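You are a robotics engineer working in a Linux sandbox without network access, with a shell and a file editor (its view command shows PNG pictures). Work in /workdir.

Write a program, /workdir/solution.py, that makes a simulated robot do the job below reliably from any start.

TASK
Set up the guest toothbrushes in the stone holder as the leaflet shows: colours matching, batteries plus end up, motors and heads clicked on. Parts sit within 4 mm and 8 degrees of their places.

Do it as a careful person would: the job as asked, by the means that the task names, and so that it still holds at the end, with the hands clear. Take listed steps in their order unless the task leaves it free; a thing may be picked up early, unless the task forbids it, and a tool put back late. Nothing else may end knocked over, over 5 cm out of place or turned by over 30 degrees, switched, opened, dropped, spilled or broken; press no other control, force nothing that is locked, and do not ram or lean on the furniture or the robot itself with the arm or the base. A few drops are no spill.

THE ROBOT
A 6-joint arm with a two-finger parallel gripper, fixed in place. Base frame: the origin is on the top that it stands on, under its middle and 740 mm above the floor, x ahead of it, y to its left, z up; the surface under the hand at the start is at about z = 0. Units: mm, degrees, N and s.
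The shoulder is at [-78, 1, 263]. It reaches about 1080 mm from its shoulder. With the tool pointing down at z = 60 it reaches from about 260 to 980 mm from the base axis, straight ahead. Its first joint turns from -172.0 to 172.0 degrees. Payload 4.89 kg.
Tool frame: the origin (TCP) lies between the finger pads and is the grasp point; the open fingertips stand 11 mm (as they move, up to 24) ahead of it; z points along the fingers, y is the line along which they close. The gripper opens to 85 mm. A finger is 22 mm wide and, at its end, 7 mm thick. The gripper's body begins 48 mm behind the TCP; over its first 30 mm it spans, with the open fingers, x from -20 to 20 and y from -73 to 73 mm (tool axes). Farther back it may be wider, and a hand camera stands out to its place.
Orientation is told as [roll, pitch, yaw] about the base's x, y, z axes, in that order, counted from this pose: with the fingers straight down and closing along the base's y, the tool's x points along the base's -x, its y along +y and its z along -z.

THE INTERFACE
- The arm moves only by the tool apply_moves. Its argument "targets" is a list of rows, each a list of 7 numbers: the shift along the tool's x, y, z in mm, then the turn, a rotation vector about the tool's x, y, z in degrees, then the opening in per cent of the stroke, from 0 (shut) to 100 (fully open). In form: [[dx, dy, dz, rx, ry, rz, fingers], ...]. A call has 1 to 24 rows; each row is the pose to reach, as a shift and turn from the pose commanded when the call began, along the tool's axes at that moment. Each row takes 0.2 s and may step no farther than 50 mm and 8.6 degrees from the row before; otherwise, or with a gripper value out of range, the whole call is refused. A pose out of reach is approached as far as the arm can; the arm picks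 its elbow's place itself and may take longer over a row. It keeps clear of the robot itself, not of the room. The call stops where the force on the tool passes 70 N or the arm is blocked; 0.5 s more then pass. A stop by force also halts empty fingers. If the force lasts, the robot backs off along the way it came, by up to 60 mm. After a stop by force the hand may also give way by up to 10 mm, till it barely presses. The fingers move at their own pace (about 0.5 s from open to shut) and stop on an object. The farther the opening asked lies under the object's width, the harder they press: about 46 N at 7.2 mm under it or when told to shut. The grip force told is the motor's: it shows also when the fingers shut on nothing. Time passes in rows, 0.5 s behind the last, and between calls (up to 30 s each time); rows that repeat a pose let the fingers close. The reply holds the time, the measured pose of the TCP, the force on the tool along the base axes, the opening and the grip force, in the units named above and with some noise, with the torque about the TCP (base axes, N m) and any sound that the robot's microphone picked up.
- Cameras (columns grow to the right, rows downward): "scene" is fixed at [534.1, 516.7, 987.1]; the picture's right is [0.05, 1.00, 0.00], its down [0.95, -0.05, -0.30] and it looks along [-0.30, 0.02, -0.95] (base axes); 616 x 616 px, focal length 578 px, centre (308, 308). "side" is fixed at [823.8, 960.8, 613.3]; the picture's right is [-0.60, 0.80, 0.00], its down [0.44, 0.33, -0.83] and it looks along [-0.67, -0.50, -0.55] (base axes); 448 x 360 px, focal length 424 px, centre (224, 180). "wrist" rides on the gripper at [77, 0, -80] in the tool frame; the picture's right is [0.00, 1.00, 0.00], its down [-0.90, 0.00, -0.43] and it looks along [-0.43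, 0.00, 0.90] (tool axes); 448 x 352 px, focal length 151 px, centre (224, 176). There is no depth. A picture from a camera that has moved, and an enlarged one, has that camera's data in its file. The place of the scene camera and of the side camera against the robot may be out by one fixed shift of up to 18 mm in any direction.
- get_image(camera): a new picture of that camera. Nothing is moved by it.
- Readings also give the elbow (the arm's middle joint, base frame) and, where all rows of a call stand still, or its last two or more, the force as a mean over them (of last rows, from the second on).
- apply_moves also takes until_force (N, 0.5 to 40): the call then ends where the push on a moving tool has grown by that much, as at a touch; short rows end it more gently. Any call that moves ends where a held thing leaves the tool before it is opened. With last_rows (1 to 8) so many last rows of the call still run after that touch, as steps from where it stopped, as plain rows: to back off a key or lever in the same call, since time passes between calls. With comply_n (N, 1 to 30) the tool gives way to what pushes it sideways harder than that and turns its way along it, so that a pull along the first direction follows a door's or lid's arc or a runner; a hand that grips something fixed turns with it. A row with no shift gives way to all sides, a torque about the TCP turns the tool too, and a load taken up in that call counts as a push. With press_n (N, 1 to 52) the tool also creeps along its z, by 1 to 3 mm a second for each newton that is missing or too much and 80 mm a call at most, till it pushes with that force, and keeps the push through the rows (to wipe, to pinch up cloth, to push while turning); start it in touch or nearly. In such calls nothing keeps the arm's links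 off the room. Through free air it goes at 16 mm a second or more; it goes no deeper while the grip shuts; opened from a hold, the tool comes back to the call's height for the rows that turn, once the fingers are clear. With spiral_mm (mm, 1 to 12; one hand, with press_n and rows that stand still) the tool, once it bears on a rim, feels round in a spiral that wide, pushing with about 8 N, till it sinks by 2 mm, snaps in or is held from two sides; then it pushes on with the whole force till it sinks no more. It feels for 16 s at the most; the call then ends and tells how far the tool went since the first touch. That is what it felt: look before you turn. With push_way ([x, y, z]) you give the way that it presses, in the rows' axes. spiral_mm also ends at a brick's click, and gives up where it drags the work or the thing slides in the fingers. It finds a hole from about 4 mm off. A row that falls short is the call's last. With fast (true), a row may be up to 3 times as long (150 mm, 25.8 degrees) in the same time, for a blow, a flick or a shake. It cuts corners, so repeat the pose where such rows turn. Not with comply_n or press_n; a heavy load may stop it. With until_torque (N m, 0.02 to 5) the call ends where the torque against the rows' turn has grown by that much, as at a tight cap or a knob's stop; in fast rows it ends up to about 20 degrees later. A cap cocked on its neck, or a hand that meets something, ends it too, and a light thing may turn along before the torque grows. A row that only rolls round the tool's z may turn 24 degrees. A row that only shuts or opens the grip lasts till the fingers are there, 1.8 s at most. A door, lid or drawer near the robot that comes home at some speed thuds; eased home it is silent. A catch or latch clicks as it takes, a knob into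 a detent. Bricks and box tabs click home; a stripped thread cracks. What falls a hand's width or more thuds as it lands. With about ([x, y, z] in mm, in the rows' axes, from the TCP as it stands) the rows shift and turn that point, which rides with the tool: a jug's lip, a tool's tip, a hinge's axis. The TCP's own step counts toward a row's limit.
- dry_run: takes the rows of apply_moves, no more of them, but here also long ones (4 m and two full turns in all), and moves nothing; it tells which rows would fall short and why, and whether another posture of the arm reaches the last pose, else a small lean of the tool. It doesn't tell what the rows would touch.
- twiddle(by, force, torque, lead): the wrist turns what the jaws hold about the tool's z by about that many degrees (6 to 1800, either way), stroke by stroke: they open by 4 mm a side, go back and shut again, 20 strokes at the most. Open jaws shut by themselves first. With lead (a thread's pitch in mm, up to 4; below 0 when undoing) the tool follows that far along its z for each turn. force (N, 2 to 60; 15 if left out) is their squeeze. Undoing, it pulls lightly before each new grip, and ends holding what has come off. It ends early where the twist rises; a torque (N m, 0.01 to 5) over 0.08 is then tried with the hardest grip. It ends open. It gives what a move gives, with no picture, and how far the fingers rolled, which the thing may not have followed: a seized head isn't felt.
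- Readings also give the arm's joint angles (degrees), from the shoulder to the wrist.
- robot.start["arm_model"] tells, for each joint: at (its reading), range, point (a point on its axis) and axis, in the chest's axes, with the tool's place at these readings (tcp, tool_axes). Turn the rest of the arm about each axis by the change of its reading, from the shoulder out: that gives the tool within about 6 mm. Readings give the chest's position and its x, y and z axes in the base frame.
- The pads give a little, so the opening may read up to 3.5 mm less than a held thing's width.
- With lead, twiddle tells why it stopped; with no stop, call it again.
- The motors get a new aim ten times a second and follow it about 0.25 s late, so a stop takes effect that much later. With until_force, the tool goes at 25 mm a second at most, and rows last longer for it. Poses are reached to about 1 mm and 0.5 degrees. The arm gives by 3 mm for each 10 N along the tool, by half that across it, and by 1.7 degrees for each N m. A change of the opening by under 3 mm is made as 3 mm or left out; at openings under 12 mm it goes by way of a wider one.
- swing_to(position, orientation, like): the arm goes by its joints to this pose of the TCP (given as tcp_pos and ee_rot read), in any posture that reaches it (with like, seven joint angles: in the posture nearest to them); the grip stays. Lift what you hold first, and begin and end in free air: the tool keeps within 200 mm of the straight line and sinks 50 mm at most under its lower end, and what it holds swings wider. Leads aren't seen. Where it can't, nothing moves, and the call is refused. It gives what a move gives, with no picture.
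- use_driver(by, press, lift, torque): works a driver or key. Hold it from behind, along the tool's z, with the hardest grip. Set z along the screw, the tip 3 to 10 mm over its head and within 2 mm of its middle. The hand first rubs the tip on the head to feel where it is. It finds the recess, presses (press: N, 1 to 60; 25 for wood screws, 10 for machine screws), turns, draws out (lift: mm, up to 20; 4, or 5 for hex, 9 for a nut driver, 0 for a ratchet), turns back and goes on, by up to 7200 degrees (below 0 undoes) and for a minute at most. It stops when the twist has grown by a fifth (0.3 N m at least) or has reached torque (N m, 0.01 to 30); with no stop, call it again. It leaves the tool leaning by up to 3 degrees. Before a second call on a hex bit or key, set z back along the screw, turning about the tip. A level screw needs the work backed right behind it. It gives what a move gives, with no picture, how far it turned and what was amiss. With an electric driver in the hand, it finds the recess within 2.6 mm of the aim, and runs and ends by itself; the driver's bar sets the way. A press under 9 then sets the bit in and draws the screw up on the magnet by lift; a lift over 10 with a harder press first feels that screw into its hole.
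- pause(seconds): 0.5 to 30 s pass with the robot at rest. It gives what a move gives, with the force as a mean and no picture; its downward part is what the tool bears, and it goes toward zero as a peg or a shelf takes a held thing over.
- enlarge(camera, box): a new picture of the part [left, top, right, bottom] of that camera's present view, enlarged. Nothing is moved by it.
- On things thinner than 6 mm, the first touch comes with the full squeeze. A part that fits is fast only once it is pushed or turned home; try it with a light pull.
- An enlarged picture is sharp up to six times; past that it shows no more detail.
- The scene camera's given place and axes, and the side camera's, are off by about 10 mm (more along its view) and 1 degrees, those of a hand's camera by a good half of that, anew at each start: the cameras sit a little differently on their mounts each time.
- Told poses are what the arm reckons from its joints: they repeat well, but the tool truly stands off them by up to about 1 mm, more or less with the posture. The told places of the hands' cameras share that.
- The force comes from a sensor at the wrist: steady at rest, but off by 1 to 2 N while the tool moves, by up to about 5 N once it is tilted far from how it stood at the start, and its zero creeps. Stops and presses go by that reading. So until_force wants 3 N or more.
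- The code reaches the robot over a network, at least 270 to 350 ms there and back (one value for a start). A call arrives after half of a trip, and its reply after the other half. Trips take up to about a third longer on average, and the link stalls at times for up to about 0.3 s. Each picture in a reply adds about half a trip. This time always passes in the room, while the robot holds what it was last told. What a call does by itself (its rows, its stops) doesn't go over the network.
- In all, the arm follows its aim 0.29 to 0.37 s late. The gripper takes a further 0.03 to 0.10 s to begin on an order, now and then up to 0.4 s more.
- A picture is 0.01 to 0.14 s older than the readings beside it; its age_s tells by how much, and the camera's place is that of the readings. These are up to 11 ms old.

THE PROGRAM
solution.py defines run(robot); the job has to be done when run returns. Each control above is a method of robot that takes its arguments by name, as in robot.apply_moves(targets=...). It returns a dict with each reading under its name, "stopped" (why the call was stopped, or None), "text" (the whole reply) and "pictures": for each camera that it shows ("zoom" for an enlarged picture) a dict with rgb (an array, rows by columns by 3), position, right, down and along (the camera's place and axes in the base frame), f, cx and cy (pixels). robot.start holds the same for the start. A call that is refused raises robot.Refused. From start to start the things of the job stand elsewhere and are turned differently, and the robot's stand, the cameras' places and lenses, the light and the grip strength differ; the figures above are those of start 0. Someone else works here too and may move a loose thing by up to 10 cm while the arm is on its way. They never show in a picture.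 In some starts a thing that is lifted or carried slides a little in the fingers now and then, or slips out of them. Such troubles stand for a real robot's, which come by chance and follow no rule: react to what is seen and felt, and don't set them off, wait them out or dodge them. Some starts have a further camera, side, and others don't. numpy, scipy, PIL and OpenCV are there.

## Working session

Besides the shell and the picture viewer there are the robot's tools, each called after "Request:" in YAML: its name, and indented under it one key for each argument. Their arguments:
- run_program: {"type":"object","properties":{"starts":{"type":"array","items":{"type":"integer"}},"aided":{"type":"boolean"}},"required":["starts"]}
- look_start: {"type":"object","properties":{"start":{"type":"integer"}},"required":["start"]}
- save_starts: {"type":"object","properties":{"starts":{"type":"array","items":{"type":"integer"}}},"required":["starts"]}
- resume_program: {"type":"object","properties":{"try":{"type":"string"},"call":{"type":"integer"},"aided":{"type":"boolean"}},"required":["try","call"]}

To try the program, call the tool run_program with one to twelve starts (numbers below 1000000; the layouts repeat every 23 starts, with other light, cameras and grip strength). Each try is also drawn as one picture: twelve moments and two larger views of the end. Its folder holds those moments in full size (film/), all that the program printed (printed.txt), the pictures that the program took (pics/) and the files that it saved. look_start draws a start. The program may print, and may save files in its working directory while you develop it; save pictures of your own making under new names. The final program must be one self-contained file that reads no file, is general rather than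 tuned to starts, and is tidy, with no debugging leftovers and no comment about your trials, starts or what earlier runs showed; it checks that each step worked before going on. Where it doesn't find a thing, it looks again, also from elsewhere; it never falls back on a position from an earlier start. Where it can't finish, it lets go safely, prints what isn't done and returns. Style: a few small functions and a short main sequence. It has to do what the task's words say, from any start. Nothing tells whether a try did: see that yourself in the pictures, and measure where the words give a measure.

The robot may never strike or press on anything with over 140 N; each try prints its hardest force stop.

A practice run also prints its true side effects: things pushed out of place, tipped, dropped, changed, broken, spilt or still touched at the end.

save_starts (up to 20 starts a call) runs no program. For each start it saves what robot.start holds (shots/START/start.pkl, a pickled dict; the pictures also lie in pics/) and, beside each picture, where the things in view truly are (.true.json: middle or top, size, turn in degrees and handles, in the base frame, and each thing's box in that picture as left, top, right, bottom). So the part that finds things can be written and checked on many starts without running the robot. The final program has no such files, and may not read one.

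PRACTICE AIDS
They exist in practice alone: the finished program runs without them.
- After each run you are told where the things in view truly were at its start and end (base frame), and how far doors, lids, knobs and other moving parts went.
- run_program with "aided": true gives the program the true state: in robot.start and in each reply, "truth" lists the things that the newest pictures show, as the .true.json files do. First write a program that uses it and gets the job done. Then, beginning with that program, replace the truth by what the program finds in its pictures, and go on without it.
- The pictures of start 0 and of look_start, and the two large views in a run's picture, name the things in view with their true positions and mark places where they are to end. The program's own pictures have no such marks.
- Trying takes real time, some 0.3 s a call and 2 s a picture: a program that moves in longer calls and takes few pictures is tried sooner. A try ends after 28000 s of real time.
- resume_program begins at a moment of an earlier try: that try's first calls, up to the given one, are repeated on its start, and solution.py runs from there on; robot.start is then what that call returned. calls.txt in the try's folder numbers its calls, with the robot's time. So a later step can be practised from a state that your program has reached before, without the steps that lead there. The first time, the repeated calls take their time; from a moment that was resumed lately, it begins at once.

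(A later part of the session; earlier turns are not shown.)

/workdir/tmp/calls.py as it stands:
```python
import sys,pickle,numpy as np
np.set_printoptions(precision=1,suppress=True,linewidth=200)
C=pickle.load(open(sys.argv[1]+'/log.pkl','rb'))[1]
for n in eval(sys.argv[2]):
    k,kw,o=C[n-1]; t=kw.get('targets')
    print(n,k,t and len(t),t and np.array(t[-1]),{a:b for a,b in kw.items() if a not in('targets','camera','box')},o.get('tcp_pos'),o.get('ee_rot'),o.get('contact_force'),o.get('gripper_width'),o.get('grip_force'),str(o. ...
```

```bash
cd /workdir && grep -H "inspect .* motor True .* 6[5-8]\.. |" runs/01[67]*/log.txt | sed 's/runs.//;s/.log.txt//' | awk '{d=$13-$(NF-2); if (d>2.5||d<-2.5) print $0}' | cut -c1-200; grep -A6 "168|58 inspect" runs/016_start13/log.txt | cut -c1-180;  grep -B14 -A8 "192|97 inspect" runs/017_start8/log.txt | cut -c1-180; sed -n '/^37[0-9]/,$p' runs/017_start12/log.txt | grep -E "PLAN|inspect|PRINT" | head -20 | cut -c1-170
```

```text
016_start1:429|120 inspect orange motor True (424.7 374.7 66.5 | tilt 0.3 yaw -175.4) q0.70 err [1.4 0.2 0.5] yaw -180.0 tilt 0
016_start13:472|122 inspect orange motor True (464.6 -180.1 66.2 | tilt 0.2 yaw -8.7) q0.74 err [-0.6 -0.6  0.2] yaw -6.0 tilt 0
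016_start5:290|84 inspect teal motor True (145.4 519.8 66.3 | tilt 0.1 yaw 30.2) q0.69 err [ 0.7 -0.6  0.3] yaw 8.0 tilt 0
017_start17:364|110 inspect teal motor True (193.0 598.3 66.4 | tilt 1.2 yaw -144.0) q0.66 err [-0.1  0.4  0.4] yaw -141.0 tilt 0
017_start17:458|129 inspect orange motor True (145.9 561.5 66.7 | tilt 0.1 yaw -138.7) q0.69 err [-0.5 -0.2  0.7] yaw -142.0 tilt 0
017_start18:406|135 inspect teal motor True (448.1 536.2 66.3 | tilt 0.9 yaw -117.1) q0.68 err [-1.1  0.7  0.3] yaw -121.0 tilt 0
168|58 inspect battery for the teal handle True (406.8 -175.7 42.4 | tilt 2.8 yaw -4.0) q0.57 err [ 2.  -2.4  3.8] yaw 27.0 tilt 0
172|58  stop stopped in row 6: touch pos None [409.4, -175.4, 112.5] [0.2, 0.3, 1.3] 0.0
178|58  pressed False 8.6 (406.8 -175.7 42.4 | tilt 2.8 yaw -4.0)
186|60 inspect battery for the teal handle True (406.2 -175.3 37.5 | tilt 1.8 yaw -5.3) q0.74 err [-0.6 -0.6 -1. ] yaw 27.0 tilt 0
193|62 inspect battery for the orange handle True (740.5 -230.5 0.0 | tilt 0.0 yaw 6.8) q0.75 err [ 0.5  0.5 -0.5] yaw 51.0 tilt 0
194|63 PLAN battery for the orange handle h 45 lean 0 room 20.0 18.9 goal (464.3 -179.8 38.0 | tilt 0.0 yaw -5.8)
197|64  track battery for the orange handle (740.2 -231.0 -0.0 | tilt 0.0 yaw 6.7) q0.78 err [ 0.2  0.  -0.5] yaw 51.0 tilt 0
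113|67  held shift 0.3 [-0.6 -0.2 60. ] [ -0.2   0.2 -57.3] 27.2 [80, 55, 40] 80 err [ 0.1  0.4 -1.1] yaw -30.0 tilt 0
120|67  stop stopped in row 9: touch pos None [336.9, 330.5, 90.1] [-0.9, 0.0, 3.5] 22.0
120|67  let go (337.3 330.2 30.1 | tilt 0.3 yaw -47.5) [-0.9, 0.0, 3.5]
126|68 inspect teal handle False (337.3 330.2 30.1 | tilt 0.3 yaw -47.5) q0.28 err [-0.6  0.1 21.8] yaw -35.0 tilt 0
131|71 recognise teal handle None 0 
147|80 recognise teal handle (332.5 341.4 19.3 | tilt 2.0 yaw 0.5) 0.77 err [-5.1 10.4 11. ] yaw -35.0 tilt 0
154|82 inspect teal handle False (332.5 341.4 19.3 | tilt 2.0 yaw 0.5) q0.31 err [-5.1 10.4 11. ] yaw -35.0 tilt 0
158|84 recognise teal handle None 0.5 
162|86 recognise teal handle (331.5 345.5 19.2 | tilt 2.6 yaw -0.2) 0.61 err [-5.9 14.1 10.9] yaw -35.0 tilt 0
169|88 inspect teal handle False (331.5 345.5 19.2 | tilt 2.6 yaw -0.2) q0.33 err [-5.9 14.1 10.9] yaw -35.0 tilt 0
169|88 PRINT The teal handle: the teal handle is not clearly seen.
175|91 recognise teal handle None 0.58 
180|93 recognise teal handle None 0 
186|95 recognise teal handle (341.2 333.6 19.3 | tilt 1.7 yaw 8.1) 0.7 err [ 3.9  4.3 10.9] yaw -35.0 tilt 0
192|97 inspect teal handle True (333.3 328.2 14.7 | tilt 8.9 yaw 11.1) q0.44 err [-0.   0.4  5.9] yaw -35.0 tilt 0
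197|97  stop stopped in row 7: touch pos None [342.7, 333.4, 99.9] [-0.3, -0.1, 1.2] 0.0
203|97  pressed False 8.1 (333.3 328.2 14.7 | tilt 8.9 yaw 11.1)
211|99 inspect teal handle True (336.6 328.6 11.3 | tilt 4.2 yaw 17.2) q0.60 err [-0.4  0.8  2.9] yaw -35.0 tilt 0
216|99  stop stopped in row 6: touch pos None [338.3, 333.1, 99.8] [-0.4, 0.3, 1.0] 0.0
222|99  pressed False 8.3 (336.6 328.6 11.3 | tilt 4.2 yaw 17.2)
231|101 inspect teal handle True (337.0 330.4 7.6 | tilt 0.9 yaw 23.3) q0.86 err [-0.5  0.3 -0.8] yaw -35.0 tilt 0
238|103 inspect orange handle True (80.6 317.7 0.0 | tilt 0.0 yaw -1.4) q0.82 err [-0.4 -0.3 -0.4] yaw -67.0 tilt 0
240|104 PLAN orange handle h 47 lean 10 room 20.0 20.0 goal (324.7 386.7 8.0 | tilt 0.0 yaw -2.6)
406|138 inspect teal motor True (520.0 -379.8 0.0 | tilt 0.0 yaw -70.4) q0.82 err [-0.4 -0.9  0. ] yaw -72.0 tilt 0
408|139 PLAN teal motor h 45 lean 0 room 20.0 19.9 goal (401.5 -194.1 66.0 | tilt 0.0 yaw 39.8)
461|148 inspect teal motor True (401.5 -194.2 66.1 | tilt 0.2 yaw 40.4) q0.70 err [ 0.8 -0.4  0.1] yaw 40.0 tilt 0
467|150 inspect orange motor True (636.2 -239.2 14.7 | tilt 91.0 yaw 146.9) q0.89 err [ 0.7 -0.3 -0.1] yaw 147.0 tilt 91
469|151 PLAN orange motor h 20 lean 90 room 20.0 20.0 goal (580.0 -240.0 14.1 | tilt 90.0 yaw 135.0)
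497|156 inspect orange motor False (580.0 -240.2 13.8 | tilt 89.8 yaw 134.8) q0.27 err [ 5.5  5.  -0. ] yaw -137.0 tilt 91
508|160 inspect orange motor True (575.6 -244.7 14.6 | tilt 91.1 yaw 134.5) q0.86 err [ 1.3  0.6 -0.3] yaw -137.0 tilt 91
510|161 PLAN orange motor h 20 lean 90 room 20.0 20.0 goal (560.0 -240.0 14.1 | tilt 90.0 yaw 135.0)
541|167 inspect orange motor True (559.2 -241.6 14.8 | tilt 91.0 yaw 135.0) q0.85 err [ 0.7  0.6 -0. ] yaw -136.0 tilt 91
543|168 PLAN orange motor h 20 lean 90 room 20.0 20.0 goal (560.0 -240.0 14.1 | tilt 90.0 yaw 135.0)
570|174 inspect orange motor True (565.5 -234.4 14.6 | tilt 90.9 yaw 135.0) q0.87 err [ 1.   0.7 -0.1] yaw -142.0 tilt 91
572|175 PLAN orange motor h 20 lean 90 room 20.0 20.0 goal (560.0 -240.0 14.1 | tilt 90.0 yaw 135.0)
600|181 inspect orange motor True (557.7 -241.6 14.8 | tilt 90.9 yaw 135.0) q0.85 err [1.2 0.6 0.1] yaw -138.0 tilt 91
602|182 PLAN orange motor h 20 lean 90 room 20.0 20.0 goal (560.0 -240.0 14.1 | tilt 90.0 yaw 135.0)
632|188 inspect orange motor True (561.5 -238.7 15.0 | tilt 91.0 yaw 135.2) q0.86 err [0.9 0.3 0.2] yaw -140.0 tilt 91
634|189 PLAN orange motor h 20 lean 90 room 20.0 20.0 goal (560.0 -240.0 14.1 | tilt 90.0 yaw 135.0)
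662|195 inspect orange motor True (560.4 -240.7 14.8 | tilt 91.2 yaw 134.8) q0.87 err [ 1.1  0.6 -0.2] yaw -139.0 tilt 91
664|196 PLAN orange motor h 20 lean 90 room 20.0 20.0 goal (560.0 -240.0 14.1 | tilt 90.0 yaw 135.0)
696|202 inspect orange motor True (561.9 -238.6 14.5 | tilt 91.0 yaw 135.2) q0.87 err [ 1.2  0.4 -0.2] yaw -139.0 tilt 91
698|203 PLAN orange motor h 20 lean 90 room 20.0 20.0 goal (560.0 -240.0 14.1 | tilt 90.0 yaw 135.0)
```

```bash
cd /workdir && grep -B7 -A9 "^290|84" runs/016_start5/log.txt | cut -c1-180; grep -B12 "^113|67" runs/017_start8/log.txt | cut -c1-180; python3 tmp/calls.py runs/017_start8 "range(112,122)" | cut -c1-200
```

```text
263|80  took 27.2 43.4 [ 0.2 -0.2 58.2] [ -0.2   0.3 -57.3]
268|81  track teal handle (144.9 519.9 8.3 | tilt 0.5 yaw 5.0) q0.87 err [ 0.2 -0.2 -0.1] yaw -131.0 tilt 0
269|82  held shift 0.8 [-0.2 -0.3 57.5] [  0.1   0.4 -57.3] 27.2 [68, 51, 42] 68 err [ 0.2 -0.4  1. ] yaw 9.0 tilt 0
276|82  stop stopped in row 8: touch pos None [146.1, 520.6, 125.3] [-0.2, -0.6, 2.3] 27.2
280|82  stop None snap [145.6, 521.1, 123.8] [-0.7, -3.1, 24.1] 27.2
281|82  pressed True 6.5 (145.0 520.9 66.5 | tilt 0.3 yaw 8.6)
281|82  let go (145.0 520.9 66.5 | tilt 0.3 yaw 8.6) [-1.0, 0.2, 6.5]
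290|84 inspect teal motor True (145.4 519.8 66.3 | tilt 0.1 yaw 30.2) q0.69 err [ 0.7 -0.6  0.3] yaw 8.0 tilt 0
291|85 PLAN teal motor h 45 lean 0 room 20.0 19.9 goal (145.5 519.8 66.0 | tilt 0.0 yaw 8.8)
294|86  track teal motor (145.2 519.8 66.3 | tilt 0.1 yaw 30.7) q0.66 err [ 0.5 -0.5  0.3] yaw 8.0 tilt 0
296|87  track teal motor (145.3 520.0 66.3 | tilt 0.1 yaw 31.4) q0.66 err [ 0.6 -0.4  0.3] yaw 8.0 tilt 0
304|87  took 27.2 43.8 [ 0.1  0.2 58.2] [ -0.2  -0.3 -57.3]
305|87  let go (145.5 519.5 66.3 | tilt 0.1 yaw 9.1) [0.8, 0.0, 1.1]
314|89 inspect teal motor True (145.7 520.3 66.1 | tilt 0.3 yaw -15.2) q0.77 err [-0.4 -0.4  0.1] yaw -15.0 tilt 0
315|90 PLAN teal motor h 45 lean 0 room 19.5 19.7 goal (145.5 519.8 66.0 | tilt 0.0 yaw 8.8)
318|91  track teal motor (145.9 519.7 66.1 | tilt 0.3 yaw -14.9) q0.72 err [-0.2 -1.   0.1] yaw -15.0 tilt 0
320|92  track teal motor (145.9 520.2 66.1 | tilt 0.3 yaw -14.8) q0.71 err [-0.2 -0.4  0.1] yaw -15.0 tilt 0
67|44 recognise orange head None 0.43 
71|48 recognise teal handle (32.4 567.4 0.0 | tilt 0.0 yaw 4.4) 0.93 err [-0.6 -0.6 -0.4] yaw 28.0 tilt 0
72|49 recognise orange head None 0.32 
77|52 recognise orange head None 0.34 
79|54 recognise orange head (176.1 843.3 20.0 | tilt 0.0 yaw 101.5) 0.96 err [-1.5 -0.2 -1. ] yaw 102.0 tilt 0
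84|59 recognise battery for the orange handle (133.0 903.5 0.0 | tilt 0.0 yaw 0.3) 0.93 err [-2.  -0.5 -0.5] yaw -94.0 tilt 0
92|61 inspect teal handle True (32.8 568.0 0.0 | tilt 0.0 yaw 9.3) q0.84 err [-0.2  0.  -0.3] yaw 28.0 tilt 0
94|62 PLAN teal handle h 47 lean 0 room 20.0 18.1 goal (337.3 330.0 8.0 | tilt 0.0 yaw -47.8)
97|63  track teal handle (33.0 567.8 0.0 | tilt 0.0 yaw 9.3) q0.88 err [-0.  -0.2 -0.3] yaw 28.0 tilt 0
99|64  track teal handle (32.9 567.8 0.0 | tilt 0.0 yaw 9.3) q0.89 err [-0.1 -0.2 -0.3] yaw 28.0 tilt 0
107|64  took 27.2 34.1 [-0.3 -0.2 59.9] [ -0.4   0.2 -57.3]
112|66  track holder (317.8 418.0 0.0 | tilt 0.0 yaw 102.4) q0.92 err [-0.2 -0.   0. ] yaw 102.0 tilt 0
113|67  held shift 0.3 [-0.6 -0.2 60. ] [ -0.2   0.2 -57.3] 27.2 [80, 55, 40] 80 err [ 0.1  0.4 -1.1] yaw -30.0 tilt 0
112 enlarge None None {} None None None None None None None
113 enlarge None None {} None None None None None None None
114 apply_moves 1 [-0.2 -0.3  6.7  0.   0.2 -0.3 21.2] {} [336.6, 330.9, 116.0] [0.3, 0.1, -32.3] [-0.1, 0.0, -0.4] 27.2 34.5 None None
115 apply_moves 1 [-0.1 -0.4  3.   0.1 -0.3  0.3 21.2] {} [336.1, 330.2, 112.6] [0.2, -0.5, -32.9] [0.1, 0.1, 0.0] 27.2 35.0 None None
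116 apply_moves 1 [-0.2  0.5 -2.9  0.   0.3 -0.3 21.2] {} [336.9, 330.8, 115.4] [0.3, 0.1, -32.3] [-0.2, 0.0, -1.0] 27.2 35.1 None None
117 apply_moves 1 [ 0.2 -0.5  2.4  0.1 -0.3  0.3 21.2] {} [336.0, 330.1, 113.4] [0.3, 0.1, -32.4] [-0.2, 0.1, -0.1] 27.2 34.7 None None
118 apply_moves 1 [-0.2  0.6 -2.1  0.1 -0.3  0.2 21.2] {} [336.8, 330.9, 115.7] [-0.2, -0.4, -32.9] [-0.4, -0.1, -0.6] 27.2 34.2 None None
119 apply_moves 1 [ 0.1 -0.5  2.7 -0.4  0.2 -0.3 21.2] {} [336.1, 330.1, 112.6] [0.3, -0.4, -32.4] [0.1, -0.2, -0.5] 27.2 34.8 None None
120 apply_moves 13 [ 0.2  0.3 48.6  0.1  0.2  0.2 21.2] {'until_force': 6} [336.9, 330.5, 90.1] [0.1, 0.1, -32.4] [-0.9, 0.0, 3.5] 22.0 20.2 stopped in row 9: the force on the tool  None
121 apply_moves 2 [ 0.   0.   0.   0.   0.   0.  38.8] {} [336.9, 330.5, 90.1] [0.2, 0.1, -32.4] [-0.3, 0.0, 0.0] 33.2 0.0 None None
```

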